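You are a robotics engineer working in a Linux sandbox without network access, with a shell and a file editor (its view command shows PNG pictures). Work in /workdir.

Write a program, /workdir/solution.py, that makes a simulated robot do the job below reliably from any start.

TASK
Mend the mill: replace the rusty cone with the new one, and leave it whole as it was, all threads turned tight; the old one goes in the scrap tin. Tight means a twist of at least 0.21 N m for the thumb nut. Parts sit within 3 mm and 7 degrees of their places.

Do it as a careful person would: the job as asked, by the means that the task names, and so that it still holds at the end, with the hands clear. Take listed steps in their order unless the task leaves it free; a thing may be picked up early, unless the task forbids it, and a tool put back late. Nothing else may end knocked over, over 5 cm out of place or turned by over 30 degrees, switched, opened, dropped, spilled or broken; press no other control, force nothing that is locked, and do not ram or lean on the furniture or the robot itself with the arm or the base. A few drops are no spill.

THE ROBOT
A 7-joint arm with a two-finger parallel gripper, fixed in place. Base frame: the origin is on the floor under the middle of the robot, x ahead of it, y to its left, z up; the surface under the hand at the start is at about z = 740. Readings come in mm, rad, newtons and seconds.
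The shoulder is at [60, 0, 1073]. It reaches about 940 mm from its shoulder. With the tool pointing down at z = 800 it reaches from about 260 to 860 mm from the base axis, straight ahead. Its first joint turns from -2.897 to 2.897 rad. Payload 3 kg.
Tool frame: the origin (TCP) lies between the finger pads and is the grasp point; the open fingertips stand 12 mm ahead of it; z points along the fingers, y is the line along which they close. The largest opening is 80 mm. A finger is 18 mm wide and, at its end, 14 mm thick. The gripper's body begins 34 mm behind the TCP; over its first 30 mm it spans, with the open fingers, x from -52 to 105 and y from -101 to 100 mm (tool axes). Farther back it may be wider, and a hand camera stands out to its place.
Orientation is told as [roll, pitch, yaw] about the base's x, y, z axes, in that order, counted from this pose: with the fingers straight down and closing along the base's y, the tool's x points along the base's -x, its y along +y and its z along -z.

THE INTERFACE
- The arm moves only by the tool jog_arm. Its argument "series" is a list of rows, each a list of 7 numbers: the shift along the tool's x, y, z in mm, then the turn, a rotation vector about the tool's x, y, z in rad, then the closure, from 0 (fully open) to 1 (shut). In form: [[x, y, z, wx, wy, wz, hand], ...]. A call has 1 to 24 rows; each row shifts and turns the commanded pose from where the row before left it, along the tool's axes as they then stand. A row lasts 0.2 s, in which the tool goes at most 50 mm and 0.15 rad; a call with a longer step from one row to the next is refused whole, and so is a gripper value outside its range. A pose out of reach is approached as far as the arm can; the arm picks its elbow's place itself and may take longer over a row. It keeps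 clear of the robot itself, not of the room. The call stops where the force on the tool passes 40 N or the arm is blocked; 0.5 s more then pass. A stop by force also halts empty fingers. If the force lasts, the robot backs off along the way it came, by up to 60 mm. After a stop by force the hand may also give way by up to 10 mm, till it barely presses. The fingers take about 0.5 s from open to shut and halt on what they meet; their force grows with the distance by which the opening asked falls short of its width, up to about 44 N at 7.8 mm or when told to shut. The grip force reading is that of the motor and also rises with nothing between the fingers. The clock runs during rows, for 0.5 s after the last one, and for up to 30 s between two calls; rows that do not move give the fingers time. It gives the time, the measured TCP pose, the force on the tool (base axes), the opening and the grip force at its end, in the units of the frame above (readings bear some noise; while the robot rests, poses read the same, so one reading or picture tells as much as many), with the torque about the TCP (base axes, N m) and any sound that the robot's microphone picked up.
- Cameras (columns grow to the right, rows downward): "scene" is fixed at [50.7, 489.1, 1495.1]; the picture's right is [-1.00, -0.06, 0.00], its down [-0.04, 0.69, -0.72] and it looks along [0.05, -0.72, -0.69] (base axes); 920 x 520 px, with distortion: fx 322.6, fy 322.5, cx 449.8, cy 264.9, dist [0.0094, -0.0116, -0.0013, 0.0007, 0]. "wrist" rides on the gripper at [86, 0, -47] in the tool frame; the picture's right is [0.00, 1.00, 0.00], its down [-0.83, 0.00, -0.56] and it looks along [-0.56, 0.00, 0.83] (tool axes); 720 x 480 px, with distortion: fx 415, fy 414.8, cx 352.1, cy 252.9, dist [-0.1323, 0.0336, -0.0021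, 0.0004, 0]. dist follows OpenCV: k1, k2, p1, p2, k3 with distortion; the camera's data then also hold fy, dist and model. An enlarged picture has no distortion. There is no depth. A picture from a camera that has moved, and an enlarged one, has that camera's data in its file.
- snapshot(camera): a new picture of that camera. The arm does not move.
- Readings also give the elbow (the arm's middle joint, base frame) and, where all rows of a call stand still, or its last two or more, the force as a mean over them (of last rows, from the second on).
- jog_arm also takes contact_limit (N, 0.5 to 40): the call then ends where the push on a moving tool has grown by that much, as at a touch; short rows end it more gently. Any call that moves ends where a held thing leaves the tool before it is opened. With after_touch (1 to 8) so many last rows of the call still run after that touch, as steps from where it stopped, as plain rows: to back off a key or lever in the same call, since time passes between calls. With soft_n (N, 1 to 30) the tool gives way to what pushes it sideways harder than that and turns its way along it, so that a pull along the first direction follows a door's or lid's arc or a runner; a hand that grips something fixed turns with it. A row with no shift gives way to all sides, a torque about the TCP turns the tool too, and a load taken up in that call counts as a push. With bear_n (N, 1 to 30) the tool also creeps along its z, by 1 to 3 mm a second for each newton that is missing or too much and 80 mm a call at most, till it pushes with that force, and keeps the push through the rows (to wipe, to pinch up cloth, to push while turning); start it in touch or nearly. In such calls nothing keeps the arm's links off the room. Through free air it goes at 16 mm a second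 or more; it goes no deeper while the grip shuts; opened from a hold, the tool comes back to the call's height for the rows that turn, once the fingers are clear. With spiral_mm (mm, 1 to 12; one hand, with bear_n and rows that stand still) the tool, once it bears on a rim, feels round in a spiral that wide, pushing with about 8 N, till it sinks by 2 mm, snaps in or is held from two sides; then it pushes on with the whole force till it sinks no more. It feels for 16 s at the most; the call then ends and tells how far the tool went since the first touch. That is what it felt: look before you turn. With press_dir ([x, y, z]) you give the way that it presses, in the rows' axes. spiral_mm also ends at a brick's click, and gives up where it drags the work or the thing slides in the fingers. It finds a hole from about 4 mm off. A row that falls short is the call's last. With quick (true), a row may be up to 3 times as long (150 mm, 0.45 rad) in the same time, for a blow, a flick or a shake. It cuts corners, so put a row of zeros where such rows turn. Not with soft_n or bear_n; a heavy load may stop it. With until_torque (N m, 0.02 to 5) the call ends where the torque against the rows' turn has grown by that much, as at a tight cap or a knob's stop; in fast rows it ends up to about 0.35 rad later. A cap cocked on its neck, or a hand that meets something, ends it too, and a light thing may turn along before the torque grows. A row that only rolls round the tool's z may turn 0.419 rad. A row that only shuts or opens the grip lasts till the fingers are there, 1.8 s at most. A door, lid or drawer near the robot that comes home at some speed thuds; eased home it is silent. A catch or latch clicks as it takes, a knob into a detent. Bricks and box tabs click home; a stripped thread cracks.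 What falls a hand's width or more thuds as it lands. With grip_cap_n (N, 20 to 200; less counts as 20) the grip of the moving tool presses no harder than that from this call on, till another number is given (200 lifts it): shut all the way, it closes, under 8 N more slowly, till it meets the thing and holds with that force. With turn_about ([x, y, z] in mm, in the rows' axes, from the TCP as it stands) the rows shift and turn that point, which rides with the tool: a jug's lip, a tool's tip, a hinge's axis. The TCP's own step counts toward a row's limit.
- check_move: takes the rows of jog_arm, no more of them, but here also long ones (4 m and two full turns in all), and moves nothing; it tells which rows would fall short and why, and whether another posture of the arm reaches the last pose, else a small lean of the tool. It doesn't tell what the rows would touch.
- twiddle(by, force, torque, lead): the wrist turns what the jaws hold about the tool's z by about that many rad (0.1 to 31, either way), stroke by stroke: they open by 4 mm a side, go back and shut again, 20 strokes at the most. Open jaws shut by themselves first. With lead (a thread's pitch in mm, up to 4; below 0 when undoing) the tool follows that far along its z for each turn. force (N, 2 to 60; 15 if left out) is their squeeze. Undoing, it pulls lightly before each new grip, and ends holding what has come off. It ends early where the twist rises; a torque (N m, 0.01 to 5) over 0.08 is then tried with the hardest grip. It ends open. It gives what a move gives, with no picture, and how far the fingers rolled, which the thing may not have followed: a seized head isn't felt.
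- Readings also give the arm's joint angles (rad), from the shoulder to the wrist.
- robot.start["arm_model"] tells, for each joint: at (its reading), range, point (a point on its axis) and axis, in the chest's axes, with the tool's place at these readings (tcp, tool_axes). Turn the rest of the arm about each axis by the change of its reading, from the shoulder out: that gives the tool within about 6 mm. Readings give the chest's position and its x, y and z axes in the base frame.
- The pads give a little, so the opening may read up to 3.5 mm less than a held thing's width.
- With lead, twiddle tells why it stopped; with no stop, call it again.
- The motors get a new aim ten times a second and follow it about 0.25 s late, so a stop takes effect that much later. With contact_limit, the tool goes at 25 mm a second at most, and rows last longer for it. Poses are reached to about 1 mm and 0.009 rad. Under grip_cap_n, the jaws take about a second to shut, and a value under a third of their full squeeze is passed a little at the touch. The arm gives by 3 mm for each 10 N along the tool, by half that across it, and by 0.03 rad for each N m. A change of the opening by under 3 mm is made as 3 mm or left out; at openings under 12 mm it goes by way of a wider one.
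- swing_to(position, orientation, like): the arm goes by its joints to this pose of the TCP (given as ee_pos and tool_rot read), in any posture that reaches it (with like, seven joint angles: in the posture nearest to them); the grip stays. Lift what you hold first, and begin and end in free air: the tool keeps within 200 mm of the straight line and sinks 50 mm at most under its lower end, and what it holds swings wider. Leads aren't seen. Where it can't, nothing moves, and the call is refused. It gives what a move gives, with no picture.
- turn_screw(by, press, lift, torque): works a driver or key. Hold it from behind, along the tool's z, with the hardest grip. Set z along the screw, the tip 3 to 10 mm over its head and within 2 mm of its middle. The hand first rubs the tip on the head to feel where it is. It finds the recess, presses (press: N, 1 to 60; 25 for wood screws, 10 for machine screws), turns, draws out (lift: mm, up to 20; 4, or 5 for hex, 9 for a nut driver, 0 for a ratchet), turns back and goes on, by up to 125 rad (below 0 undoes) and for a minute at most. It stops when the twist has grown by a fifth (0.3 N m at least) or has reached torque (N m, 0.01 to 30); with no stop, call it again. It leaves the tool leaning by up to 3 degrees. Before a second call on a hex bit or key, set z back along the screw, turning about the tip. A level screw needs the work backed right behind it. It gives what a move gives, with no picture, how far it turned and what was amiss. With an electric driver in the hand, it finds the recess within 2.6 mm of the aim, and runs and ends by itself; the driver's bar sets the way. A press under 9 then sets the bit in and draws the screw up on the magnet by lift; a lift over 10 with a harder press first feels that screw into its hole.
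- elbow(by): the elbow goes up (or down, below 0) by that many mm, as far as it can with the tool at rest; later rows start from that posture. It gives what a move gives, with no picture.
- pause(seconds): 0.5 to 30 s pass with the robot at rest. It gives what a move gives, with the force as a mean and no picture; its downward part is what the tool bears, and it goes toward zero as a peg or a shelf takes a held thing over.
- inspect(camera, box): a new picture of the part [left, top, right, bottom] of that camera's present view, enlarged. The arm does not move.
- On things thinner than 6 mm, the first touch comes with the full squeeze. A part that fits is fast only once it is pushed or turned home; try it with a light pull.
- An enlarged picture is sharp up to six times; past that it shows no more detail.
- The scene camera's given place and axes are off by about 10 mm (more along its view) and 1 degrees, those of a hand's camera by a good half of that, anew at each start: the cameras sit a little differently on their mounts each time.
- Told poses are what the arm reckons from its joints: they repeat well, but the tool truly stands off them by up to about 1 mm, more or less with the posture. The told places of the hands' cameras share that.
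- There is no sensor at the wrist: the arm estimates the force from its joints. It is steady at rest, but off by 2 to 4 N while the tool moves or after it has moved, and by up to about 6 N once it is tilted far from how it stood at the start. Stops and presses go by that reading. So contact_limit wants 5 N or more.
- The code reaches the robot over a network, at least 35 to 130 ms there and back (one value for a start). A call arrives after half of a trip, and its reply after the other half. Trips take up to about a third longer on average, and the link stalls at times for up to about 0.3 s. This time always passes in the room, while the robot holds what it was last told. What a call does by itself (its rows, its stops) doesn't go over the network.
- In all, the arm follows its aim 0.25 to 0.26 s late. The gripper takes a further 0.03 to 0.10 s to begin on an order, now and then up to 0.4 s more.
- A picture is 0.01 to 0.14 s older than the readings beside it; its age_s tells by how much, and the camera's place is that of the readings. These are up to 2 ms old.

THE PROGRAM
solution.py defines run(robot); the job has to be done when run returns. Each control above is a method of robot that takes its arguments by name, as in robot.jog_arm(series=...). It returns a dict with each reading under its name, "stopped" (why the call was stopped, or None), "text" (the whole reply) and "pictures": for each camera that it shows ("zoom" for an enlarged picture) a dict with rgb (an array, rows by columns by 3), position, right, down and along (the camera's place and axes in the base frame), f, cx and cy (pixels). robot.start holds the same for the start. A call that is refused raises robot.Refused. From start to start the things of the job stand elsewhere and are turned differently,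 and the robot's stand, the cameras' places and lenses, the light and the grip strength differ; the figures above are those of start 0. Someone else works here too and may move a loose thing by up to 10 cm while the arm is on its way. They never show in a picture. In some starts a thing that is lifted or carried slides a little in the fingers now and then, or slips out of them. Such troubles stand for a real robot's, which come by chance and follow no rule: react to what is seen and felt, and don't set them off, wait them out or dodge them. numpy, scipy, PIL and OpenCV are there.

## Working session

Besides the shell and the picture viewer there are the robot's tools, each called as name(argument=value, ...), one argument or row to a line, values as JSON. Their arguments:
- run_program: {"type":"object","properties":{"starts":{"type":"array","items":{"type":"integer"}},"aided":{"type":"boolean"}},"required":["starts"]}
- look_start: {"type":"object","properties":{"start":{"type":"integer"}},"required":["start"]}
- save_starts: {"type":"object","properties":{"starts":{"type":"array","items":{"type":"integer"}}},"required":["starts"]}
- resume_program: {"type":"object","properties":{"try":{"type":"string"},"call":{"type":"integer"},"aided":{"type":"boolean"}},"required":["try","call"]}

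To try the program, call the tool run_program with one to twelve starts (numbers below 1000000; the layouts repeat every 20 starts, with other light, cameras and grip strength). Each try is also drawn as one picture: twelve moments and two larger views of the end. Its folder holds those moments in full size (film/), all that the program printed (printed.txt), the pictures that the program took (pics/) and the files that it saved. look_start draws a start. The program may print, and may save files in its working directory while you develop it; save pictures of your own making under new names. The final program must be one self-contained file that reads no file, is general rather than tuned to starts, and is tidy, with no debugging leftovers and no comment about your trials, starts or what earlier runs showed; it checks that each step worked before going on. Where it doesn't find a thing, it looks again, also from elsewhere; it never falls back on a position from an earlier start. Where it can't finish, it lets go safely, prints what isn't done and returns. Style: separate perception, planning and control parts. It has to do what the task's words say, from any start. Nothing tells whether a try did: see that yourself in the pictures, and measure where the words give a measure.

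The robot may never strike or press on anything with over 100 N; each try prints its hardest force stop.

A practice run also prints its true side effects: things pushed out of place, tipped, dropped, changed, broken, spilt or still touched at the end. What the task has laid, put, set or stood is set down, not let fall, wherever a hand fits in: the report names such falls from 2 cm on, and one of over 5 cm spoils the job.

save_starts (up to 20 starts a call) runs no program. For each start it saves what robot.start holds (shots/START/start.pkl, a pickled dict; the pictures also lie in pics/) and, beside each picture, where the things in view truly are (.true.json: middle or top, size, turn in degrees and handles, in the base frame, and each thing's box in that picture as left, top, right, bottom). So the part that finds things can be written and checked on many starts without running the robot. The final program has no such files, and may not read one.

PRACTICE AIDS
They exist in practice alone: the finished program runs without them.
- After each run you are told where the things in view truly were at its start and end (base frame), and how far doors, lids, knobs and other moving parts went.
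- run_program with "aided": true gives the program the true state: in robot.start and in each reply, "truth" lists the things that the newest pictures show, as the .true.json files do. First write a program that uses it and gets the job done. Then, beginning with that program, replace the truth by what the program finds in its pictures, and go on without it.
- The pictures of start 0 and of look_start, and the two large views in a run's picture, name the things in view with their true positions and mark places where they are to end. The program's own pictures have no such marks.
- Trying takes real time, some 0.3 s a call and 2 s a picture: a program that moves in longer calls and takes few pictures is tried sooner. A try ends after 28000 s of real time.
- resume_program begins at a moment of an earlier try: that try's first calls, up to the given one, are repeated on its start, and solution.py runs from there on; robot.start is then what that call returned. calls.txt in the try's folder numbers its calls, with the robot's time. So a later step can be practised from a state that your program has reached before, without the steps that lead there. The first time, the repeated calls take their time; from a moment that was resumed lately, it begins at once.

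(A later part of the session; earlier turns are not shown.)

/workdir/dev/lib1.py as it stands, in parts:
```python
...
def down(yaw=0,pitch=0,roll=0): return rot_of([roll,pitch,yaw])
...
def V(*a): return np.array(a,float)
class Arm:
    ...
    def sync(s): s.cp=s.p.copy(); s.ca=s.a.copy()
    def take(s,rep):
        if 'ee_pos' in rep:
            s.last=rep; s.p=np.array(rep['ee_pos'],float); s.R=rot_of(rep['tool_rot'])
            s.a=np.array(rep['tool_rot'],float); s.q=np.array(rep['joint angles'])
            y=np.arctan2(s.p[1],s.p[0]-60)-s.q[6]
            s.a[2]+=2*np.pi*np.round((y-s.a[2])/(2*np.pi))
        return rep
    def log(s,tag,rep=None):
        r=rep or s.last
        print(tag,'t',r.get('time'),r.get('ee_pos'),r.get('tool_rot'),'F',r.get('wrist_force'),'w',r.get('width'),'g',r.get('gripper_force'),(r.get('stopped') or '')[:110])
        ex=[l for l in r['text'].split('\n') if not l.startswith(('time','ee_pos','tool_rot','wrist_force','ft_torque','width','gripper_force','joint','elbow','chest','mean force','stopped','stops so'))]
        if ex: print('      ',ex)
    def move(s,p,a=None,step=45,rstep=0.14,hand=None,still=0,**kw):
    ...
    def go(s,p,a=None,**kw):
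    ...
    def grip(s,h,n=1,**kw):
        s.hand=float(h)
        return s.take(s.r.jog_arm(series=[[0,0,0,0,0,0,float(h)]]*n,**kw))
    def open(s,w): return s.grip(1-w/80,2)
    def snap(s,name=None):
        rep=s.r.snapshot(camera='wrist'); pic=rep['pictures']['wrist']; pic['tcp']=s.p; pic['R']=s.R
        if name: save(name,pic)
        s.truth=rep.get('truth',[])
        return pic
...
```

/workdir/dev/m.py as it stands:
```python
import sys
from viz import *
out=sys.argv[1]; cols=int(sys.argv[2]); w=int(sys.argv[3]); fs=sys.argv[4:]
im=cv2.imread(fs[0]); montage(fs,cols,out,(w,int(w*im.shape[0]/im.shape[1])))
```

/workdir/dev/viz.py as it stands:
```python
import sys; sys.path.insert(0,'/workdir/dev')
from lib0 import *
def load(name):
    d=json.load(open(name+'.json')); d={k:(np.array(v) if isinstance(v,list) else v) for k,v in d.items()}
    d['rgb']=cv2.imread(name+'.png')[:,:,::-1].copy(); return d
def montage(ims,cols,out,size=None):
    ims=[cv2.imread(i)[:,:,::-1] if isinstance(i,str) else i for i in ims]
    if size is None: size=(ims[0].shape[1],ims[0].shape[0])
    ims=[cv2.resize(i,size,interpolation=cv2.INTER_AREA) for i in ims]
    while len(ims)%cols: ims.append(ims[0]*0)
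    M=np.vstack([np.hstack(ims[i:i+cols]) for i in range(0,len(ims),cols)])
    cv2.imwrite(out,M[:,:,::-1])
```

View /workdir/v/a.png

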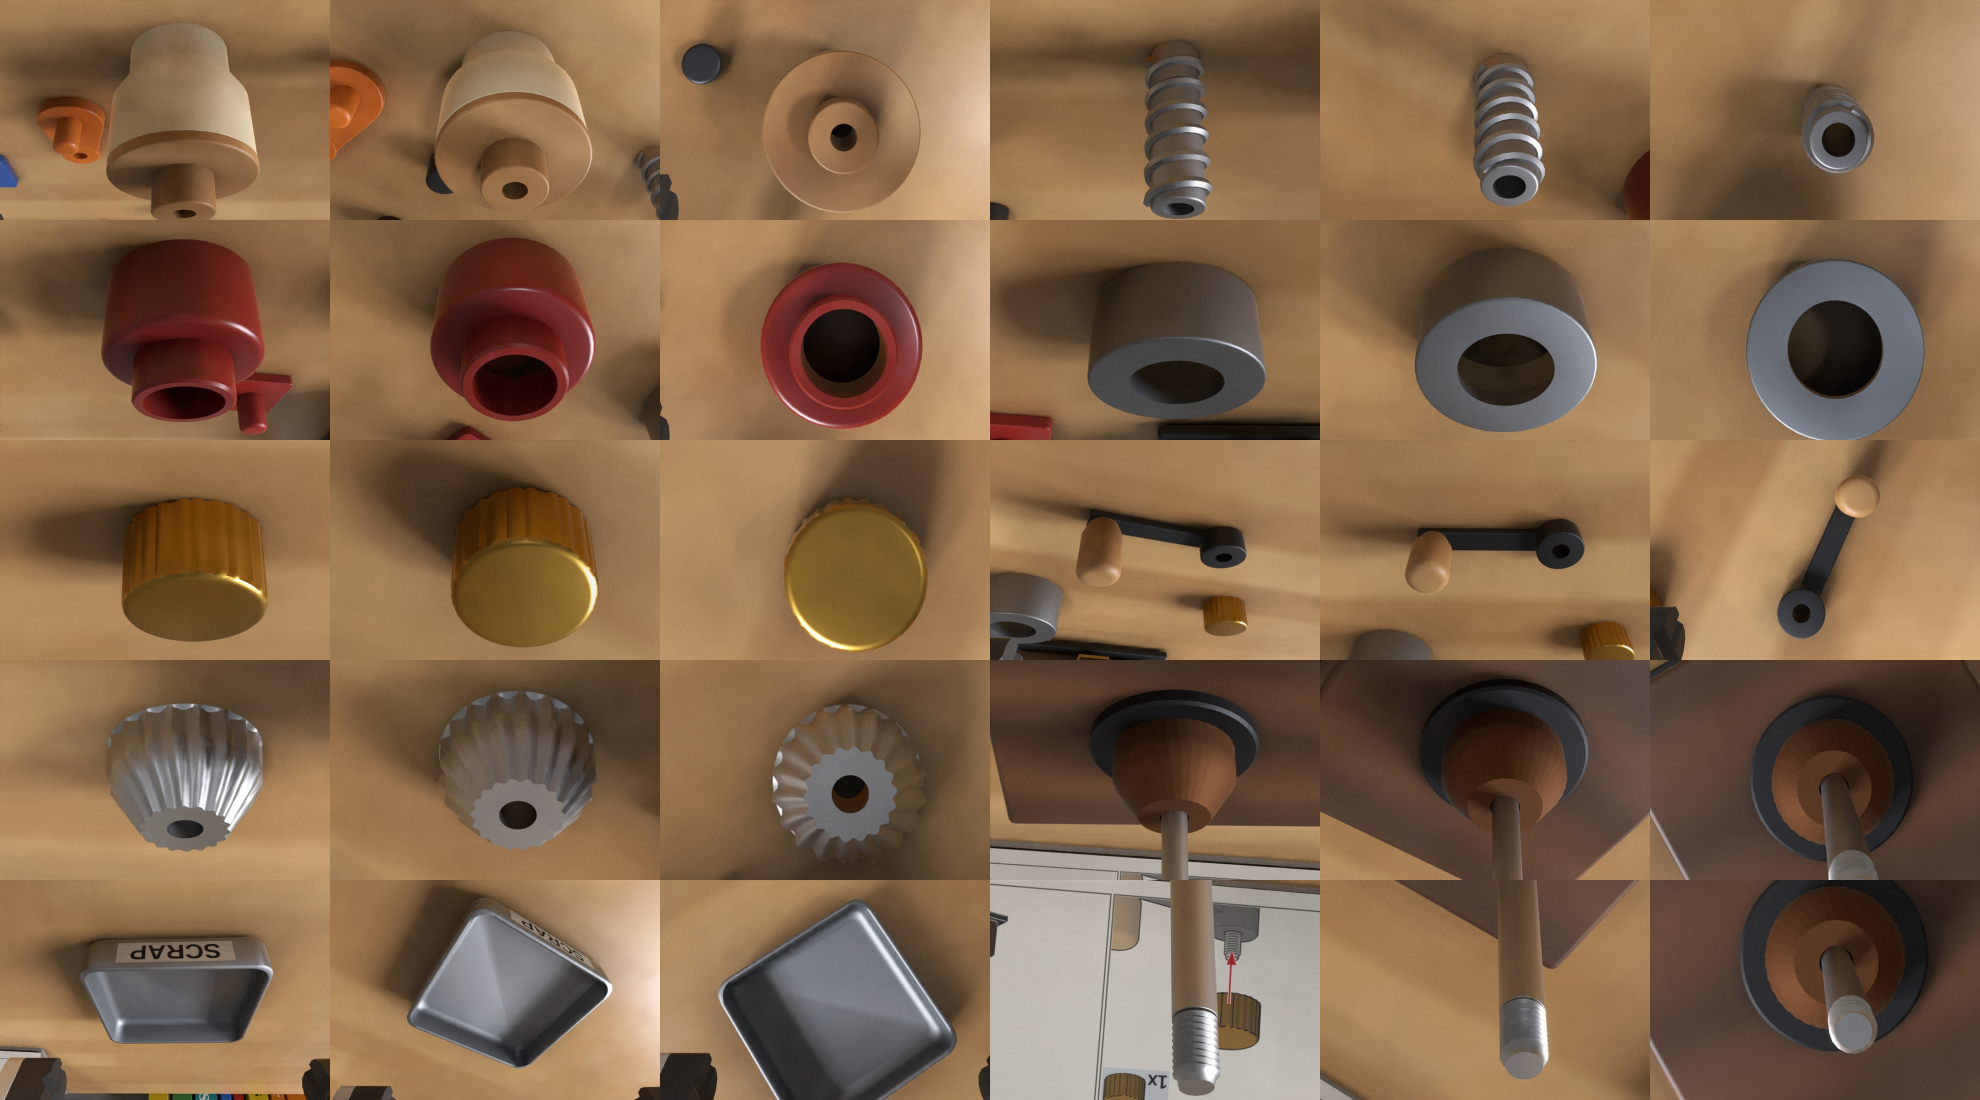

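```bash
cd /workdir; cat > dev/e3.py <<'E'
def run(robot):
    a=Arm(robot)
    for i in range(12):
        r=a.take(robot.twiddle(by=-12,lead=-1.25,force=20,torque=0.6)); a.sync(); a.log('tw')
        for t in r.get('truth',[]):
            if t['name']=='thumb nut' and 'centre' in t: print('   nut',t['centre'],t['yaw'],t['tilt'])
        if a.last['gripper_force']>5: break
    print(r.keys())
    r=robot.check_move(series=[[0,0,-50,0,0,0,1],[-500,0,0,0,0,0,1]]); print(r)
    r=robot.check_move(series=[[0,0,-50,0,0,0,1],[0,0,0,0,0,5,1]]); print(r)
    r=robot.check_move(series=[[0,0,-50,0,0,0,1]]); print(r)
E
cat dev/lib1.py dev/e3.py > solution.py
```

```text
(no output)
```

resume_program(
  try="runs/019_start7",
  call=6,
  aided=true,
)

```text
start 7: the program ran to its end; ended at 456 s after 12 calls; force stops 0; side effects: none; picture: runs/020_start7/film.png
truly, at the start (base frame, mm): cone middle [752.0, -90.0, 752.0], turned 110.0 degrees; mill housing middle [710.0, 125.0, 814.0], turned -90.0 degrees; seed hopper middle [710.0, 125.0, 852.0], turned -90.0 degrees; hopper lid middle [710.0, 125.0, 886.0], turned -90.0 degrees; mill crank middle [710.0, 94.0, 915.0], turned -90.0 degrees; thumb nut middle [710.0, 125.0, 919.0], turned -90.0 degrees; scrap tin top [769.0, 294.0, 744.0], turned -91.0 degrees
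truly, at the end (base frame, mm): cone middle [752.0, -90.0, 752.0], turned 110.0 degrees; mill housing middle [710.0, 125.0, 814.0], turned -89.0 degrees; seed hopper middle [710.0, 125.0, 852.0], turned -89.0 degrees; hopper lid middle [710.0, 125.0, 886.0], turned -89.0 degrees; mill crank middle [710.0, 93.0, 912.0], turned -89.0 degrees; thumb nut middle [710.0, 125.0, 926.0], turned 88.0 degrees; scrap tin top [769.0, 294.0, 744.0], turned -91.0 degrees; poppy mill middle [705.0, 125.0, 832.0], turned -89.0 degrees; red slider middle [655.0, -15.0, 753.0], turned -100.0 degrees; scrap tin middle [769.0, 294.0, 751.0], turned -91.0 degrees; mill leaflet middle [981.0, 57.0, 873.0], turned -90.0 degrees; swivel cover middle [475.0, 285.0, 752.0], turned -92.0 degrees; pin cap middle [690.0, -253.0, 748.0], turned -90.0 degrees; pin cap middle [760.0, -253.0, 748.0], turned -90.0 degrees; pin cap middle [620.0, -253.0, 748.0], turned -90.0 degrees
: -90.0, 'tilt': 0, 'foot_top_z': [740.0, 756.0]}, {'name': 'pin cap', 'centre': [760.0, -253.0, 748.0], 'size': [20.0, 20.0, 16.0], 'yaw': -90.0, 'tilt': 0, 'foot_top_z': [740.0, 756.0]}, {'name': 'pin cap', 'centre': [620.0, -253.0, 748.0], 'size': [20.0, 20.0, 16.0], 'yaw': -90.0, 'tilt': 0, 'foot_top_z': [740.0, 756.0]}], 'pictures': {}}
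{'stopped': None, 'text': 'every row is in reach', 'every row is in reach': '', 'truth': [{'name': 'cone', 'centre': [752.0, -90.0, 752.0], 'size': [40.0, 40.0, 24.0], 'yaw': 110.0, 'tilt': 0, 'foot_top_z': [740.0, 764.0]}, {'name': 'mill housing', 'centre': [710.0, 125.0, 814.0], 'size': [63.0, 63.0, 52.0], 'yaw': -89.0, 'tilt': 0, 'foot_top_z': [788.0, 840.0]}, {'name': 'seed hopper', 'centre': [710.0, 125.0, 852.0], 'size': [59.0, 59.0, 56.0], 'yaw': -89.0, 'tilt': 0, 'foot_top_z': [824.0, 880.0]}, {'name': 'hopper lid', 'centre': [710.0, 125.0, 886.0], 'size': [59.0, 59.0, 24.0], 'yaw': -89.0, 'tilt': 0, 'foot_top_z': [874.0, 898.0]}, {'name': 'mill crank', 'centre': [710.0, 93.0, 912.0], 'size': [86.0, 24.0, 34.0], 'yaw': -89.0, 'tilt': 8, 'foot_top_z': [889.0, 935.0]}, {'name': 'thumb nut', 'centre': [710.0, 125.0, 926.0], 'size': [30.0, 30.0, 18.0], 'yaw': 88.0, 'tilt': 0, 'foot_top_z': [917.0, 935.0]}, {'name': 'scrap tin', 'top': [769.0, 294.0, 744.0], 'size': [94.0, 94.0], 'yaw': -91.0}, {'name': 'poppy mill', 'centre': [705.0, 125.0, 832.0], 'size': [140.0, 150.0, 183.0], 'yaw': -89.0, 'tilt': 0, 'foot_top_z': [740.0, 923.0]}, {'name': 'red slider', 'centre': [655.0, -15.0, 753.0], 'size': [40.0, 44.0, 26.0], 'yaw': -100.0, 'tilt': 0, 'foot_top_z': [740.0, 766.0]}, {'name': 'scrap tin', 'centre': [769.0, 294.0, 751.0], 'size': [100.0, 100.0, 22.0], 'yaw': -91.0, 'tilt': 0, 'foot_top_z': [740.0, 762.0]}, {'name': 'mill leaflet', 'centre': [981.0, 57.0, 873.0], 'size': [420.0, 193.0, 265.0], 'yaw': -90.0, 'tilt': 0, 'foot_top_z': [740.0, 1005.0]}, {'name': 'swivel cover', 'centre': [475.0, 285.0, 752.0], 'size': [38.0, 71.0, 24.0], 'yaw': -92.0, 'tilt': 0, 'foot_top_z': [740.0, 764.0]}, {'name': 'pin cap', 'centre': [690.0, -253.0, 748.0], 'size': [20.0, 20.0, 16.0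], 'yaw': -90.0, 'tilt': 0, 'foot_top_z': [740.0, 756.0]}, {'name': 'pin cap', 'centre': [760.0, -253.0, 748.0], 'size': [20.0, 20.0, 16.0], 'yaw': -90.0, 'tilt': 0, 'foot_top_z': [740.0, 756.0]}, {'name': 'pin cap', 'centre': [620.0, -253.0, 748.0], 'size': [20.0, 20.0, 16.0], 'yaw': -90.0, 'tilt': 0, 'foot_top_z': [740.0, 756.0]}], 'pictures': {}}
```

```bash
cd /workdir; cut -c1-420 runs/020_start7/printed.txt
```

```text
tw t 61.1 [710.0, 125.4, 927.4] [0.007, 0.0, -2.716] F [-1.8, -1.7, 0.3] w 45.6 g 0.0 
       ['fingers rolled: -12.008', 'strokes: 5']
   nut [710.0, 125.0, 921.0] -122.0 0
tw t 122.4 [709.5, 125.2, 930.7] [0.002, 0.012, 3.008] F [-0.7, -0.7, 0.2] w 45.6 g 0.1 
       ['fingers rolled: -12.008', 'strokes: 5']
   nut [710.0, 125.0, 924.0] -153.0 0
tw t 183.9 [710.0, 124.9, 933.2] [-0.014, 0.01, 2.438] F [-0.2, 0.2, -0.4] w 45.6 g 0.1 
       ['fingers rolled: -12.008', 'strokes: 5']
   nut [710.0, 125.0, 926.0] 176.0 0
tw t 225.8 [710.2, 124.4, 935.1] [-0.016, -0.002, 2.009] F [-0.3, -2.3, 0.7] w 45.4 g 0.0 the twist at the wrist rose to the torque asked for
       ['fingers rolled: -5.428', 'strokes: 5']
   nut [710.0, 125.0, 926.0] 87.0 0
tw t 292.2 [709.8, 128.0, 939.0] [-0.016, -0.009, 1.429] F [-0.9, -3.4, 0.6] w 46.3 g 0.0 
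       ['fingers rolled: -12.008', 'strokes: 6']
   nut [710.0, 125.0, 926.0] 88.0 0
tw t 325.3 [709.4, 125.3, 940.8] [-0.005, 0.019, 3.075] F [1.4, -1.1, -1.4] w 45.1 g 0.0 it turns too hard, or the strokes slip, at about 0.54 N m
       ['fingers rolled: -4.224', 'strokes: 4']
   nut [710.0, 125.0, 926.0] 88.0 0
tw t 386.5 [709.0, 125.7, 944.2] [-0.017, 0.009, 2.498] F [-1.0, -2.2, 1.0] w 45.6 g 0.1 
       ['fingers rolled: -12.008', 'strokes: 5']
   nut [710.0, 125.0, 926.0] 88.0 0
tw t 451.4 [709.8, 125.7, 949.8] [-0.002, 0.028, -2.779] F [-0.7, -2.6, -0.6] w 44.4 g 0.1 it turns too hard, or the strokes slip, at about 0.08 N m
       ['fingers rolled: -8.36', 'strokes: 6']
   nut [710.0, 125.0, 926.0] 88.0 0
tw t 455.3 [709.8, 125.7, 949.8] [-0.002, 0.028, -2.779] F [-0.8, -2.6, -0.6] w 0.0 g 32.1 the jaws are shut, and hold nothing
       ['fingers rolled: 0.0', 'strokes: 0']
   nut [710.0, 125.0, 926.0] 88.0 0
dict_keys(['stopped', 'text', 'time', 'ee_pos', 'tool_rot', 'wrist_force', 'mean force', 'ft_torque', 'width', 'gripper_force', 'joint angles', 'elbow', 'chest position', 'chest axes', 'fingers rolled', 'strokes', 'truth', 'pictures'])
{'stopped': None, 'text': 'would fall short: row 2 (row 2: joint 4 at its end (1 is at the shoulder); short by 50.0 mm and 0.0 rad; no clear posture reaches the last pose from here; it does with the tool turned by [-0.087, 0.244, 0.0] rad about the base axes)', 'would fall short': 'row 2 (row 2: joint 4 at its end (1 is at the shoulder); short by 50.0 mm and 0.0 rad; no clear posture reaches the last pose from here; 
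{'stopped': None, 'text': 'every row is in reach', 'every row is in reach': '', 'truth': [{'name': 'cone', 'centre': [752.0, -90.0, 752.0], 'size': [40.0, 40.0, 24.0], 'yaw': 110.0, 'tilt': 0, 'foot_top_z': [740.0, 764.0]}, {'name': 'mill housing', 'centre': [710.0, 125.0, 814.0], 'size': [63.0, 63.0, 52.0], 'yaw': -89.0, 'tilt': 0, 'foot_top_z': [788.0, 840.0]}, {'name': 'seed hopper', 'centre': [710.0, 125.0, 852.0
{'stopped': None, 'text': 'every row is in reach', 'every row is in reach': '', 'truth': [{'name': 'cone', 'centre': [752.0, -90.0, 752.0], 'size': [40.0, 40.0, 24.0], 'yaw': 110.0, 'tilt': 0, 'foot_top_z': [740.0, 764.0]}, {'name': 'mill housing', 'centre': [710.0, 125.0, 814.0], 'size': [63.0, 63.0, 52.0], 'yaw': -89.0, 'tilt': 0, 'foot_top_z': [788.0, 840.0]}, {'name': 'seed hopper', 'centre': [710.0, 125.0, 852.0
```

```bash
cd /workdir; cat > dev/e3.py <<'E'
def nut(a):
    for t in a.last.get('truth',[]):
        if t['name'] in('thumb nut','poppy mill') and 'centre' in t: print('   ',t['name'],t['centre'],t['yaw'],t['tilt'],t['foot_top_z'],end='')
    print(' tq',a.last['ft_torque'])
def run(robot):
    a=Arm(robot); a.snap('n0')
    a.go([710,125,931],[0,0,a.ca[2]]); a.grip(1,2,grip_cap_n=30); a.log('grip'); nut(a)
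    a.move([710,125,938],step=1,contact_limit=6); a.log('pull'); nut(a); a.snap('n1')
    a.take(robot.pause(seconds=1)); a.log('pause')
    a.move([710,125,942],step=1,contact_limit=6); a.log('pull'); nut(a); a.snap('n2')
E
cat dev/lib1.py dev/e3.py > solution.py
```

```text
(no output)
```

resume_program(
  try="runs/020_start7",
  call=10,
  aided=true,
)

```text
start 7: the program ran to its end; ended at 235 s after 8 calls; force stops 0; side effects: poppymill nut is still touched; picture: runs/021_start7/film.png
truly, at the start (base frame, mm): cone middle [752.0, -90.0, 752.0], turned 110.0 degrees; mill housing middle [710.0, 125.0, 814.0], turned -90.0 degrees; seed hopper middle [710.0, 125.0, 852.0], turned -90.0 degrees; hopper lid middle [710.0, 125.0, 886.0], turned -90.0 degrees; mill crank middle [710.0, 94.0, 915.0], turned -90.0 degrees; thumb nut middle [710.0, 125.0, 919.0], turned -90.0 degrees; scrap tin top [769.0, 294.0, 744.0], turned -91.0 degrees
truly, at the end (base frame, mm): cone middle [752.0, -90.0, 752.0], turned 110.0 degrees; mill housing middle [710.0, 125.0, 814.0], turned -90.0 degrees; seed hopper middle [710.0, 125.0, 852.0], turned -90.0 degrees; hopper lid middle [710.0, 126.0, 886.0], turned -90.0 degrees; mill crank middle [710.0, 93.0, 912.0], turned -90.0 degrees; thumb nut middle [710.0, 125.0, 937.0], turned 87.0 degrees; scrap tin top [769.0, 294.0, 744.0], turned -91.0 degrees; poppy mill middle [705.0, 125.0, 832.0], turned -90.0 degrees; red slider middle [655.0, -15.0, 753.0], turned -100.0 degrees; scrap tin middle [769.0, 294.0, 751.0], turned -91.0 degrees; mill leaflet middle [981.0, 57.0, 873.0], turned -90.0 degrees; swivel cover middle [475.0, 285.0, 752.0], turned -92.0 degrees; pin cap middle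 [690.0, -253.0, 748.0], turned -90.0 degrees; pin cap middle [760.0, -253.0, 748.0], turned -90.0 degrees; pin cap middle [620.0, -253.0, 748.0], turned -90.0 degrees
grip t 229.0 [709.9, 125.2, 930.7] [-0.003, 0.002, 2.009] F [-0.2, -2.6, 1.1] w 29.5 g 25.1 
    thumb nut [710.0, 125.0, 926.0] 87.0 0 [917.0, 935.0]    poppy mill [705.0, 125.0, 832.0] -90.0 0 [740.0, 923.0] tq [0.18, 0.15, 0.0]
pull t 230.4 [709.9, 125.2, 930.6] [-0.003, 0.002, 2.009] F [0.0, -2.4, -1.5] w 29.5 g 25.4 stopped in row 4: the force on the tool changed by as much as was asked; the commanded pose now lies on the ro
    thumb nut [710.0, 125.0, 926.0] 87.0 0 [917.0, 935.0]    poppy mill [705.0, 125.0, 832.0] -90.0 0 [740.0, 923.0] tq [0.14, 0.17, 0.03]
pause t 232.1 [709.9, 125.2, 930.6] [-0.003, 0.002, 2.009] F [0.0, -2.4, -1.5] w 29.5 g 24.7 
pull t 235.0 [709.7, 125.5, 941.7] [-0.003, 0.002, 2.009] F [-0.9, -1.6, -2.2] w 29.5 g 25.1 
    thumb nut [710.0, 125.0, 937.0] 87.0 0 [928.0, 946.0]    poppy mill [705.0, 125.0, 832.0] -90.0 0 [740.0, 923.0] tq [0.13, 0.11, -0.1]
```

```bash
cd /workdir; cat > dev/e4.py <<'E'
def vp(T,yaw,lean,dist):
    R=down(yaw,lean); al=V(-0.56,0,0.83)+0.10*V(0.83,0,0.56); al/=np.linalg.norm(al)
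    return T-R@(V(86,0,-47)+dist*al),[0,lean,yaw]
def run(robot):
    a=Arm(robot); truth={}
    def shot():
        a.snap()
        for t in a.truth:
            if 'centre' in t: truth[t['name']+(str(round(t['centre'][0])) if 'pin' in t['name'] or 'book' in t['name'] or 'cover' in t['name'] else '')]=t
    a.go([430,150,1100],[0,0,0]); shot()
    M=V(*truth['mill housing']['centre'])*[1,1,0]; az=np.arctan2(M[1],M[0]-60)
    for dx,dy in ((-220,-170),(-220,170)):
        a.go(*vp(M+[dx,dy,740],az,0,450)); shot()
    for dy,le,d in ((-1.4,0,350),(-1.57,0.733,300),(0,0,350),(1.4,0,350),(1.57,0.733,300),(2.9,0.733,300)):
        try: a.go(*vp(M+[0,0,820],az+dy,le,d))
        except RuntimeError: a.sync()
        print(a.p,a.a,a.q); shot()
    json.dump(truth,open('truth.json','w'))
E
cat dev/lib1.py dev/e4.py > solution.py
```

```text
(no output)
```

run_program(
  starts=[0,1,2,3,4,5,6,7,8,9],
  aided=true,
)

```text
start 0: the program ran to its end; ended at 27 s after 23 calls; force stops 0; side effects: none; picture: runs/022_start0/film.png
truly, at the start (base frame, mm): cone middle [734.0, 110.0, 752.0], turned 167.0 degrees; mill housing middle [660.0, 225.0, 814.0], turned -90.0 degrees; seed hopper middle [660.0, 225.0, 852.0], turned -90.0 degrees; hopper lid middle [660.0, 225.0, 886.0], turned -90.0 degrees; mill crank middle [660.0, 194.0, 915.0], turned -90.0 degrees; thumb nut middle [660.0, 225.0, 919.0], turned -90.0 degrees; scrap tin top [727.0, 442.0, 744.0], turned -88.0 degrees; pin cap middle [570.0, -153.0, 748.0], turned -90.0 degrees; red slider middle [605.0, 85.0, 753.0], turned -100.0 degrees; swivel cover middle [571.0, -220.0, 752.0], turned -90.0 degrees; pin cap middle [640.0, -153.0, 748.0], turned -90.0 degrees; yellow slider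 middle [555.0, -295.0, 753.0], turned -90.0 degrees; pin cap middle [710.0, -153.0, 748.0], turned -90.0 degrees
truly, at the end (base frame, mm): cone middle [734.0, 110.0, 752.0], turned 167.0 degrees; mill housing middle [660.0, 225.0, 814.0], turned -90.0 degrees; seed hopper middle [660.0, 225.0, 852.0], turned -90.0 degrees; hopper lid middle [660.0, 225.0, 886.0], turned -90.0 degrees; mill crank middle [660.0, 194.0, 915.0], turned -90.0 degrees; thumb nut middle [660.0, 225.0, 919.0], turned -90.0 degrees; scrap tin top [727.0, 442.0, 744.0], turned -88.0 degrees; poppy mill middle [655.0, 225.0, 832.0], turned -90.0 degrees; red slider middle [605.0, 85.0, 753.0], turned -100.0 degrees; swivel cover middle [425.0, 385.0, 752.0], turned -92.0 degrees; scrap tin middle [727.0, 442.0, 751.0], turned -88.0 degrees; mill leaflet middle [916.0, 90.0, 873.0], turned -97.0 degrees
[ 620.1  294.3 1081.1] [ 0.    -0.004 -1.038] [ 0.082  0.276  0.45   1.71  -0.131  1.185  1.607]
[ 696.9  128.6 1019.3] [ 0.002  0.731 -1.206] [-0.353  0.546  0.459  1.562  0.476  1.342  1.108]
[ 585.9  197.7 1080.9] [-0.002  0.002  0.36 ] [-0.223  0.042  0.592  2.    -0.028  1.108  0.019]
[ 674.9  146.1 1081.1] [0.000e+00 1.000e-03 1.759e+00] [-0.361  0.309  0.674  1.712 -0.206  1.194 -1.393]
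[ 623.8  322.2 1018.3] [0.002 0.731 1.927] [ 0.276  0.578  0.564  1.522 -0.932  1.576 -0.887]
[ 557.1  213.7 1019.2] [-0.004       0.728       3.25718531] [-0.161 -0.082  0.447  2.475 -1.299  0.087 -1.693]

start 1: the program ran to its end; ended at 25 s after 21 calls; force stops 0; side effects: none; picture: runs/022_start1/film.png
truly, at the start (base frame, mm): cone middle [783.0, 230.0, 752.0], turned 35.0 degrees; mill housing middle [660.0, 225.0, 814.0], turned -90.0 degrees; seed hopper middle [660.0, 225.0, 852.0], turned -90.0 degrees; hopper lid middle [660.0, 225.0, 886.0], turned -90.0 degrees; mill crank middle [660.0, 194.0, 915.0], turned -90.0 degrees; thumb nut middle [660.0, 225.0, 919.0], turned -90.0 degrees; scrap tin top [669.0, 493.0, 744.0], turned -83.0 degrees; swivel cover middle [425.0, 385.0, 752.0], turned -92.0 degrees
truly, at the end (base frame, mm): cone middle [783.0, 230.0, 752.0], turned 35.0 degrees; mill housing middle [660.0, 225.0, 814.0], turned -90.0 degrees; seed hopper middle [660.0, 225.0, 852.0], turned -90.0 degrees; hopper lid middle [660.0, 225.0, 886.0], turned -90.0 degrees; mill crank middle [660.0, 194.0, 915.0], turned -90.0 degrees; thumb nut middle [660.0, 225.0, 919.0], turned -90.0 degrees; scrap tin top [669.0, 493.0, 744.0], turned -83.0 degrees; poppy mill middle [655.0, 225.0, 832.0], turned -90.0 degrees; red slider middle [605.0, 85.0, 753.0], turned -100.0 degrees; swivel cover middle [425.0, 385.0, 752.0], turned -92.0 degrees; scrap tin middle [669.0, 493.0, 751.0], turned -83.0 degrees; mill leaflet middle [937.0, 147.0, 873.0], turned -90.0 degrees
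[ 619.4  294.3 1080.5] [-0.005  0.002 -1.042] [ 0.644  0.257 -0.178  1.71   0.049  1.187  1.494]
[ 696.2  128.3 1019.5] [ 0.002  0.731 -1.209] [ 0.192  0.515 -0.23   1.541  0.784  1.48   0.951]
[ 585.9  196.4 1081.8] [0.005 0.002 0.353] [ 0.454  0.033 -0.098  1.998  0.009  1.112 -0.002]
[ 674.1  146.4 1081.2] [ 0.002 -0.002  1.756] [ 0.291  0.248 -0.063  1.716  0.017  1.18  -1.532]
[ 623.6  322.3 1019.7] [-0.002  0.737  1.923] [ 0.771  0.508 -0.077  1.546 -0.656  1.419 -1.011]
[ 556.6  213.2 1018.9] [-0.004       0.735       3.25518531] [ 0.515 -0.073 -0.222  2.463 -1.4    0.133 -1.62 ]

start 2: the program ran to its end; ended at 27 s after 22 calls; force stops 0; side effects: none; picture: runs/022_start2/film.png
truly, at the start (base frame, mm): cone middle [592.0, 115.0, 752.0], turned 105.0 degrees; mill housing middle [660.0, 325.0, 814.0], turned -90.0 degrees; seed hopper middle [660.0, 325.0, 852.0], turned -90.0 degrees; hopper lid middle [660.0, 325.0, 886.0], turned -90.0 degrees; mill crank middle [660.0, 294.0, 915.0], turned -90.0 degrees; thumb nut middle [660.0, 325.0, 919.0], turned -90.0 degrees; scrap tin top [663.0, 483.0, 744.0], turned -100.0 degrees; swivel cover middle [425.0, 485.0, 752.0], turned -92.0 degrees
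truly, at the end (base frame, mm): cone middle [592.0, 115.0, 752.0], turned 105.0 degrees; mill housing middle [660.0, 325.0, 814.0], turned -90.0 degrees; seed hopper middle [660.0, 325.0, 852.0], turned -90.0 degrees; hopper lid middle [660.0, 325.0, 886.0], turned -90.0 degrees; mill crank middle [660.0, 294.0, 915.0], turned -90.0 degrees; thumb nut middle [660.0, 325.0, 919.0], turned -90.0 degrees; scrap tin top [663.0, 483.0, 744.0], turned -100.0 degrees; poppy mill middle [655.0, 325.0, 832.0], turned -90.0 degrees; red slider middle [605.0, 185.0, 753.0], turned -100.0 degrees; scrap tin middle [663.0, 483.0, 751.0], turned -100.0 degrees; swivel cover middle [425.0, 485.0, 752.0], turned -92.0 degrees; mill leaflet middle [877.0, 255.0, 873.0], turned -97.0 degrees; pin cap middle [570.0, -53.0, 748.0], turned -90.0 degrees
[ 609.7  388.  1081.5] [ 0.002 -0.002 -0.897] [ 0.932  0.407 -0.387  1.518  0.157  1.246  1.421]
[ 709.3  233.5 1019. ] [-0.003  0.733 -1.071] [ 0.351  0.665 -0.274  1.311  0.831  1.557  1.002]
[ 589.1  287.  1081.4] [ 0.002 -0.002  0.501] [ 0.712  0.159 -0.229  1.843  0.042  1.143 -0.031]
[ 685.8  249.5 1081.4] [0.    0.003 1.897] [ 0.469  0.387 -0.108  1.515  0.04   1.241 -1.541]
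[ 610.9  416.6 1018.7] [0.004 0.732 2.07 ] [ 0.963  0.651 -0.19   1.335 -0.581  1.44  -1.108]
[ 559.5  299.5 1018.7] [3.00000000e-03 7.37000000e-01 3.39718531e+00] [ 0.726  0.038 -0.288  2.346 -1.297  0.124 -1.703]

start 3: the program ran to its end; ended at 25 s after 19 calls; force stops 0; side effects: none; picture: runs/022_start3/film.png
truly, at the start (base frame, mm): cone middle [771.0, -103.0, 752.0], turned -159.0 degrees; mill housing middle [660.0, 125.0, 814.0], turned -90.0 degrees; seed hopper middle [660.0, 125.0, 852.0], turned -90.0 degrees; hopper lid middle [660.0, 125.0, 886.0], turned -90.0 degrees; mill crank middle [660.0, 94.0, 915.0], turned -90.0 degrees; thumb nut middle [660.0, 125.0, 919.0], turned -90.0 degrees; scrap tin top [719.0, 354.0, 744.0], turned -72.0 degrees; swivel cover middle [425.0, 285.0, 752.0], turned -92.0 degrees
truly, at the end (base frame, mm): cone middle [771.0, -103.0, 752.0], turned -159.0 degrees; mill housing middle [660.0, 125.0, 814.0], turned -90.0 degrees; seed hopper middle [660.0, 125.0, 852.0], turned -90.0 degrees; hopper lid middle [660.0, 125.0, 886.0], turned -90.0 degrees; mill crank middle [660.0, 94.0, 915.0], turned -90.0 degrees; thumb nut middle [660.0, 125.0, 919.0], turned -90.0 degrees; scrap tin top [719.0, 354.0, 744.0], turned -72.0 degrees; poppy mill middle [655.0, 125.0, 832.0], turned -90.0 degrees; red slider middle [605.0, -15.0, 753.0], turned -100.0 degrees; swivel cover middle [425.0, 285.0, 752.0], turned -92.0 degrees; scrap tin middle [719.0, 354.0, 751.0], turned -72.0 degrees; mill leaflet middle [944.0, 25.0, 873.0], turned -90.0 degrees
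[ 630.5  199.  1081. ] [-0.002 -0.002 -1.194] [ 0.496  0.164 -0.169  1.834  0.03   1.147  1.51 ]
[ 680.6   23.8 1018.5] [-0.004  0.735 -1.37 ] [ 0.079  0.436 -0.281  1.667  0.789  1.461  0.913]
[ 581.4  109.2 1081.2] [-0.002  0.     0.204] [ 0.34  -0.052 -0.131  2.105 -0.009  1.089  0.01 ]
[ 662.6   45.5 1081.3] [-0.002  0.     1.604] [ 0.222  0.164 -0.155  1.834  0.028  1.143 -1.546]
[ 638.7  227.1 1018.6] [0.002 0.733 1.777] [ 0.663  0.426 -0.113  1.676 -0.646  1.382 -0.984]
[ 556.2  129.3 1019.1] [0.    0.73  3.103] [ 0.429 -0.155 -0.29   2.543 -1.44   0.155 -1.597]

start 4: the program ran to its end; ended at 25 s after 20 calls; force stops 0; side effects: none; picture: runs/022_start4/film.png
truly, at the start (base frame, mm): cone middle [710.0, -20.0, 752.0], turned -101.0 degrees; mill housing middle [660.0, 125.0, 814.0], turned -90.0 degrees; seed hopper middle [660.0, 125.0, 852.0], turned -90.0 degrees; hopper lid middle [660.0, 125.0, 886.0], turned -90.0 degrees; mill crank middle [660.0, 94.0, 915.0], turned -90.0 degrees; thumb nut middle [660.0, 125.0, 919.0], turned -90.0 degrees; scrap tin top [720.0, 369.0, 744.0], turned -122.0 degrees; red slider middle [605.0, -15.0, 753.0], turned -100.0 degrees; poppy mill middle [655.0, 125.0, 832.0], turned -90.0 degrees
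truly, at the end (base frame, mm): cone middle [710.0, -20.0, 752.0], turned -101.0 degrees; mill housing middle [660.0, 125.0, 814.0], turned -90.0 degrees; seed hopper middle [660.0, 125.0, 852.0], turned -90.0 degrees; hopper lid middle [660.0, 125.0, 886.0], turned -90.0 degrees; mill crank middle [660.0, 94.0, 915.0], turned -90.0 degrees; thumb nut middle [660.0, 125.0, 919.0], turned -90.0 degrees; scrap tin top [720.0, 369.0, 744.0], turned -122.0 degrees; poppy mill middle [655.0, 125.0, 832.0], turned -90.0 degrees; red slider middle [605.0, -15.0, 753.0], turned -100.0 degrees; swivel cover middle [425.0, 285.0, 752.0], turned -92.0 degrees; scrap tin middle [720.0, 369.0, 751.0], turned -122.0 degrees; mill leaflet middle [878.0, -37.0, 873.0], turned -97.0 degrees
[ 631.3  199.1 1081. ] [ 0.    -0.002 -1.196] [-0.133  0.187  0.501  1.831 -0.099  1.15   1.599]
[ 681.2   22.9 1019.1] [ 0.     0.731 -1.363] [-0.543  0.457  0.459  1.689  0.51   1.321  1.063]
[ 582.2  108.8 1080.6] [-0.003  0.     0.204] [-0.382 -0.059  0.578  2.103  0.033  1.089 -0.023]
[ 662.    45.  1081.2] [ 1.000e-03 -2.000e-03  1.606e+00] [-0.49   0.194  0.606  1.834 -0.119  1.152 -1.45 ]
[ 638.9  225.6 1018.7] [-0.002  0.736  1.772] [ 0.096  0.49   0.578  1.651 -0.902  1.539 -0.852]
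[ 556.9  128.3 1019.5] [2.000e-03 7.370e-01 3.107e+00] [-0.278 -0.162  0.396  2.552 -1.36   0.056 -1.632]

start 5: the program ran to its end; ended at 26 s after 21 calls; force stops 0; side effects: none; picture: runs/022_start5/film.png
truly, at the start (base frame, mm): cone middle [710.0, 81.0, 752.0], turned -7.0 degrees; mill housing middle [660.0, 225.0, 814.0], turned -90.0 degrees; seed hopper middle [660.0, 225.0, 852.0], turned -90.0 degrees; hopper lid middle [660.0, 225.0, 886.0], turned -90.0 degrees; mill crank middle [660.0, 194.0, 915.0], turned -90.0 degrees; thumb nut middle [660.0, 225.0, 919.0], turned -90.0 degrees; scrap tin top [854.0, 392.0, 744.0], turned -94.0 degrees; swivel cover middle [425.0, 385.0, 752.0], turned -92.0 degrees
truly, at the end (base frame, mm): cone middle [710.0, 81.0, 752.0], turned -7.0 degrees; mill housing middle [660.0, 225.0, 814.0], turned -90.0 degrees; seed hopper middle [660.0, 225.0, 852.0], turned -90.0 degrees; hopper lid middle [660.0, 225.0, 886.0], turned -90.0 degrees; mill crank middle [660.0, 194.0, 915.0], turned -90.0 degrees; thumb nut middle [660.0, 225.0, 919.0], turned -90.0 degrees; scrap tin top [854.0, 392.0, 744.0], turned -94.0 degrees; poppy mill middle [655.0, 225.0, 832.0], turned -90.0 degrees; red slider middle [605.0, 85.0, 753.0], turned -100.0 degrees; swivel cover middle [425.0, 385.0, 752.0], turned -92.0 degrees; mill leaflet middle [876.0, 34.0, 873.0], turned -89.0 degrees; scrap tin middle [854.0, 392.0, 751.0], turned -94.0 degrees
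[ 620.1  293.3 1081.6] [-0.004  0.004 -1.04 ] [ 0.656  0.255 -0.195  1.71   0.056  1.185  1.485]
[ 697.   127.7 1019.3] [ 0.003  0.733 -1.209] [ 0.164  0.515 -0.197  1.538  0.771  1.473  0.956]
[ 585.3  196.7 1081.7] [-0.002  0.002  0.356] [ 0.421  0.033 -0.063  2.     0.     1.11   0.   ]
[ 675.4  146.5 1080.7] [0.002 0.    1.76 ] [ 0.26   0.251 -0.03   1.712  0.009  1.182 -1.531]
[ 623.3  322.2 1019.3] [-0.004  0.731  1.926] [ 0.737  0.501 -0.035  1.553 -0.672  1.419 -1.004]
[ 557.5  212.9 1019.4] [2.00000000e-03 7.30000000e-01 3.26218531e+00] [ 0.475 -0.073 -0.182  2.464 -1.372  0.129 -1.651]

start 6: the program ran to its end; ended at 28 s after 22 calls; force stops 0; side effects: none; picture: runs/022_start6/film.png
truly, at the start (base frame, mm): cone middle [780.0, 154.0, 752.0], turned -159.0 degrees; mill housing middle [660.0, 325.0, 814.0], turned -90.0 degrees; seed hopper middle [660.0, 325.0, 852.0], turned -90.0 degrees; hopper lid middle [660.0, 325.0, 886.0], turned -90.0 degrees; mill crank middle [660.0, 294.0, 915.0], turned -90.0 degrees; thumb nut middle [660.0, 325.0, 919.0], turned -90.0 degrees; scrap tin top [714.0, 486.0, 744.0], turned -87.0 degrees; swivel cover middle [425.0, 485.0, 752.0], turned -92.0 degrees; poppy mill middle [655.0, 325.0, 832.0], turned -90.0 degrees; red slider middle [605.0, 185.0, 753.0], turned -100.0 degrees
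truly, at the end (base frame, mm): cone middle [780.0, 154.0, 752.0], turned -159.0 degrees; mill housing middle [660.0, 325.0, 814.0], turned -90.0 degrees; seed hopper middle [660.0, 325.0, 852.0], turned -90.0 degrees; hopper lid middle [660.0, 325.0, 886.0], turned -90.0 degrees; mill crank middle [660.0, 294.0, 915.0], turned -90.0 degrees; thumb nut middle [660.0, 325.0, 919.0], turned -90.0 degrees; scrap tin top [714.0, 486.0, 744.0], turned -87.0 degrees; poppy mill middle [655.0, 325.0, 832.0], turned -90.0 degrees; red slider middle [605.0, 185.0, 753.0], turned -100.0 degrees; scrap tin middle [714.0, 486.0, 751.0], turned -87.0 degrees; mill leaflet middle [938.0, 295.0, 873.0], turned -90.0 degrees; pin cap middle [570.0, -53.0, 748.0], turned -90.0 degrees
[ 611.1  387.7 1081.1] [ 0.    -0.002 -0.902] [ 0.672  0.387 -0.072  1.513  0.028  1.243  1.499]
[ 709.4  234.8 1018.6] [-0.002  0.731 -1.072] [ 0.169  0.646 -0.007  1.326  0.689  1.485  1.059]
[ 589.8  287.6 1081.1] [-0.003  0.002  0.498] [ 0.401  0.161  0.103  1.838 -0.023  1.147  0.014]
[ 685.4  249.2 1081.1] [-0.003  0.003  1.899] [ 0.218  0.389  0.195  1.52  -0.082  1.236 -1.471]
[ 610.9  416.2 1018.6] [-0.005  0.733  2.063] [ 0.737  0.646  0.133  1.328 -0.761  1.508 -1.026]
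[ 559.5  299.1 1019.4] [-2.00000000e-03  7.33000000e-01  3.39618531e+00] [ 0.387  0.035  0.052  2.347 -1.288  0.127 -1.719]

start 7: the program ran to its end; ended at 27 s after 21 calls; force stops 0; side effects: none; picture: runs/022_start7/film.png
truly, at the start (base frame, mm): cone middle [752.0, -90.0, 752.0], turned 110.0 degrees; mill housing middle [710.0, 125.0, 814.0], turned -90.0 degrees; seed hopper middle [710.0, 125.0, 852.0], turned -90.0 degrees; hopper lid middle [710.0, 125.0, 886.0], turned -90.0 degrees; mill crank middle [710.0, 94.0, 915.0], turned -90.0 degrees; thumb nut middle [710.0, 125.0, 919.0], turned -90.0 degrees; scrap tin top [769.0, 294.0, 744.0], turned -91.0 degrees
truly, at the end (base frame, mm): cone middle [752.0, -90.0, 752.0], turned 110.0 degrees; mill housing middle [710.0, 125.0, 814.0], turned -90.0 degrees; seed hopper middle [710.0, 125.0, 852.0], turned -90.0 degrees; hopper lid middle [710.0, 125.0, 886.0], turned -90.0 degrees; mill crank middle [710.0, 94.0, 915.0], turned -90.0 degrees; thumb nut middle [710.0, 125.0, 919.0], turned -90.0 degrees; scrap tin top [769.0, 294.0, 744.0], turned -91.0 degrees; poppy mill middle [705.0, 125.0, 832.0], turned -90.0 degrees; red slider middle [655.0, -15.0, 753.0], turned -100.0 degrees; swivel cover middle [475.0, 285.0, 752.0], turned -92.0 degrees; scrap tin middle [769.0, 294.0, 751.0], turned -91.0 degrees; mill leaflet middle [981.0, 57.0, 873.0], turned -90.0 degrees
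[ 681.3  200.5 1081.2] [-0.002 -0.002 -1.211] [ 0.246  0.318  0.075  1.618 -0.028  1.208  1.541]
[ 730.4   23.4 1019.2] [ 0.003  0.737 -1.375] [-0.215  0.576  0.084  1.443  0.651  1.436  1.044]
[ 631.9  109.9 1081.3] [-0.005 -0.005  0.192] [-0.002  0.094  0.199  1.927 -0.026  1.117  0.016]
[ 711.4   45.7 1081. ] [-1.000e-03 -7.000e-03  1.592e+00] [-0.145  0.325  0.248  1.62  -0.077  1.206 -1.473]
[ 690.5  226.2 1019. ] [-0.007  0.731  1.758] [ 0.375  0.578  0.208  1.442 -0.787  1.494 -0.981]
[ 607.2  130.1 1018.9] [0.    0.733 3.093] [ 0.038 -0.014  0.086  2.403 -1.333  0.117 -1.681]

start 8: the program ran to its end; ended at 27 s after 23 calls; force stops 0; side effects: none; picture: runs/022_start8/film.png
truly, at the start (base frame, mm): cone middle [677.0, 92.0, 752.0], turned -28.0 degrees; mill housing middle [660.0, 225.0, 814.0], turned -90.0 degrees; seed hopper middle [660.0, 225.0, 852.0], turned -90.0 degrees; hopper lid middle [660.0, 225.0, 886.0], turned -90.0 degrees; mill crank middle [660.0, 194.0, 915.0], turned -90.0 degrees; thumb nut middle [660.0, 225.0, 919.0], turned -90.0 degrees; scrap tin top [709.0, 448.0, 744.0], turned -127.0 degrees; pin cap middle [570.0, -153.0, 748.0], turned -90.0 degrees; red slider middle [605.0, 85.0, 753.0], turned -100.0 degrees; pin cap middle [640.0, -153.0, 748.0], turned -90.0 degrees; swivel cover middle [571.0, -220.0, 752.0], turned -90.0 degrees
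truly, at the end (base frame, mm): cone middle [677.0, 92.0, 752.0], turned -28.0 degrees; mill housing middle [660.0, 225.0, 814.0], turned -90.0 degrees; seed hopper middle [660.0, 225.0, 852.0], turned -90.0 degrees; hopper lid middle [660.0, 225.0, 886.0], turned -90.0 degrees; mill crank middle [660.0, 194.0, 915.0], turned -90.0 degrees; thumb nut middle [660.0, 225.0, 919.0], turned -90.0 degrees; scrap tin top [709.0, 448.0, 744.0], turned -127.0 degrees; poppy mill middle [655.0, 225.0, 832.0], turned -90.0 degrees; red slider middle [605.0, 85.0, 753.0], turned -100.0 degrees; swivel cover middle [425.0, 385.0, 752.0], turned -92.0 degrees; mill leaflet middle [873.0, 142.0, 873.0], turned -96.0 degrees; scrap tin middle [709.0, 448.0, 751.0], turned -127.0 degrees
[ 618.9  294.3 1081.2] [-0.002  0.    -1.036] [ 0.056  0.276  0.482  1.714 -0.138  1.187  1.609]
[ 696.3  128.5 1019.3] [ 0.004  0.73  -1.215] [-0.379  0.545  0.49   1.574  0.464  1.326  1.121]
[ 585.   197.  1081.2] [-0.003 -0.006  0.356] [-0.258  0.037  0.625  2.007 -0.026  1.101  0.023]
[ 675.3  147.5 1081.7] [0.    0.002 1.757] [-0.379  0.318  0.7    1.705 -0.22   1.199 -1.382]
[ 623.8  321.4 1017.8] [0.004 0.735 1.929] [ 0.267  0.583  0.578  1.52  -0.942  1.583 -0.883]
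[ 557.8  213.5 1018.7] [-2.00000000e-03  7.31000000e-01  3.25318531e+00] [-0.232 -0.082  0.517  2.47  -1.319  0.086 -1.667]

start 9: the program ran to its end; ended at 26 s after 20 calls; force stops 0; side effects: none; picture: runs/022_start9/film.png
truly, at the start (base frame, mm): cone middle [667.0, -39.0, 752.0], turned -141.0 degrees; mill housing middle [660.0, 225.0, 814.0], turned -90.0 degrees; seed hopper middle [660.0, 225.0, 852.0], turned -90.0 degrees; hopper lid middle [660.0, 225.0, 886.0], turned -90.0 degrees; mill crank middle [660.0, 194.0, 915.0], turned -90.0 degrees; thumb nut middle [660.0, 225.0, 919.0], turned -90.0 degrees; scrap tin top [665.0, 452.0, 744.0], turned -114.0 degrees; pin cap middle [570.0, -153.0, 748.0], turned -90.0 degrees; swivel cover middle [571.0, -220.0, 752.0], turned -90.0 degrees
truly, at the end (base frame, mm): cone middle [667.0, -39.0, 752.0], turned -141.0 degrees; mill housing middle [660.0, 225.0, 814.0], turned -90.0 degrees; seed hopper middle [660.0, 225.0, 852.0], turned -90.0 degrees; hopper lid middle [660.0, 225.0, 886.0], turned -90.0 degrees; mill crank middle [660.0, 194.0, 915.0], turned -90.0 degrees; thumb nut middle [660.0, 225.0, 919.0], turned -90.0 degrees; scrap tin top [665.0, 452.0, 744.0], turned -114.0 degrees; poppy mill middle [655.0, 225.0, 832.0], turned -90.0 degrees; red slider middle [605.0, 85.0, 753.0], turned -100.0 degrees; swivel cover middle [425.0, 385.0, 752.0], turned -92.0 degrees; scrap tin middle [665.0, 452.0, 751.0], turned -114.0 degrees; mill leaflet middle [953.0, 152.0, 873.0], turned -90.0 degrees
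[ 619.7  294.  1081.1] [-0.002 -0.005 -1.044] [-0.077  0.302  0.635  1.709 -0.195  1.194  1.655]
[ 696.7  127.4 1019.3] [-0.002  0.735 -1.213] [-0.506  0.595  0.658  1.573  0.37   1.307  1.173]
[ 585.3  196.7 1081.1] [-0.002 -0.002  0.355] [-0.49   0.047  0.862  2.004 -0.042  1.105  0.033]
[ 675.4  146.6 1081. ] [0.    0.002 1.759] [-0.579  0.393  0.946  1.702 -0.339  1.222 -1.311]
[ 623.8  322.3 1018.4] [-0.003  0.736  1.922] [ 0.173  0.627  0.717  1.511 -1.016  1.635 -0.85 ]
[ 557.4  212.8 1018.5] [0.005      0.735      3.26418531] [-0.424 -0.094  0.703  2.473 -1.314  0.065 -1.672]
```

```bash
cd /workdir/dev; ls ../runs/022_start1/pics | tr '\n' ' '; python m.py ../v/a.png 3 640 $(ls ../runs/022_start1/pics/*wrist.png | tail -9)
```

```text
000_scene.json 000_scene.png 000_wrist.json 000_wrist.png 003_wrist.json 003_wrist.png 005_wrist.json 005_wrist.png 008_wrist.json 008_wrist.png 010_wrist.json 010_wrist.png 012_wrist.json 012_wrist.png 016_wrist.json 016_wrist.png 019_wrist.json 019_wrist.png 022_wrist.json 022_wrist.png 024_wrist.json 024_wrist.png 
```

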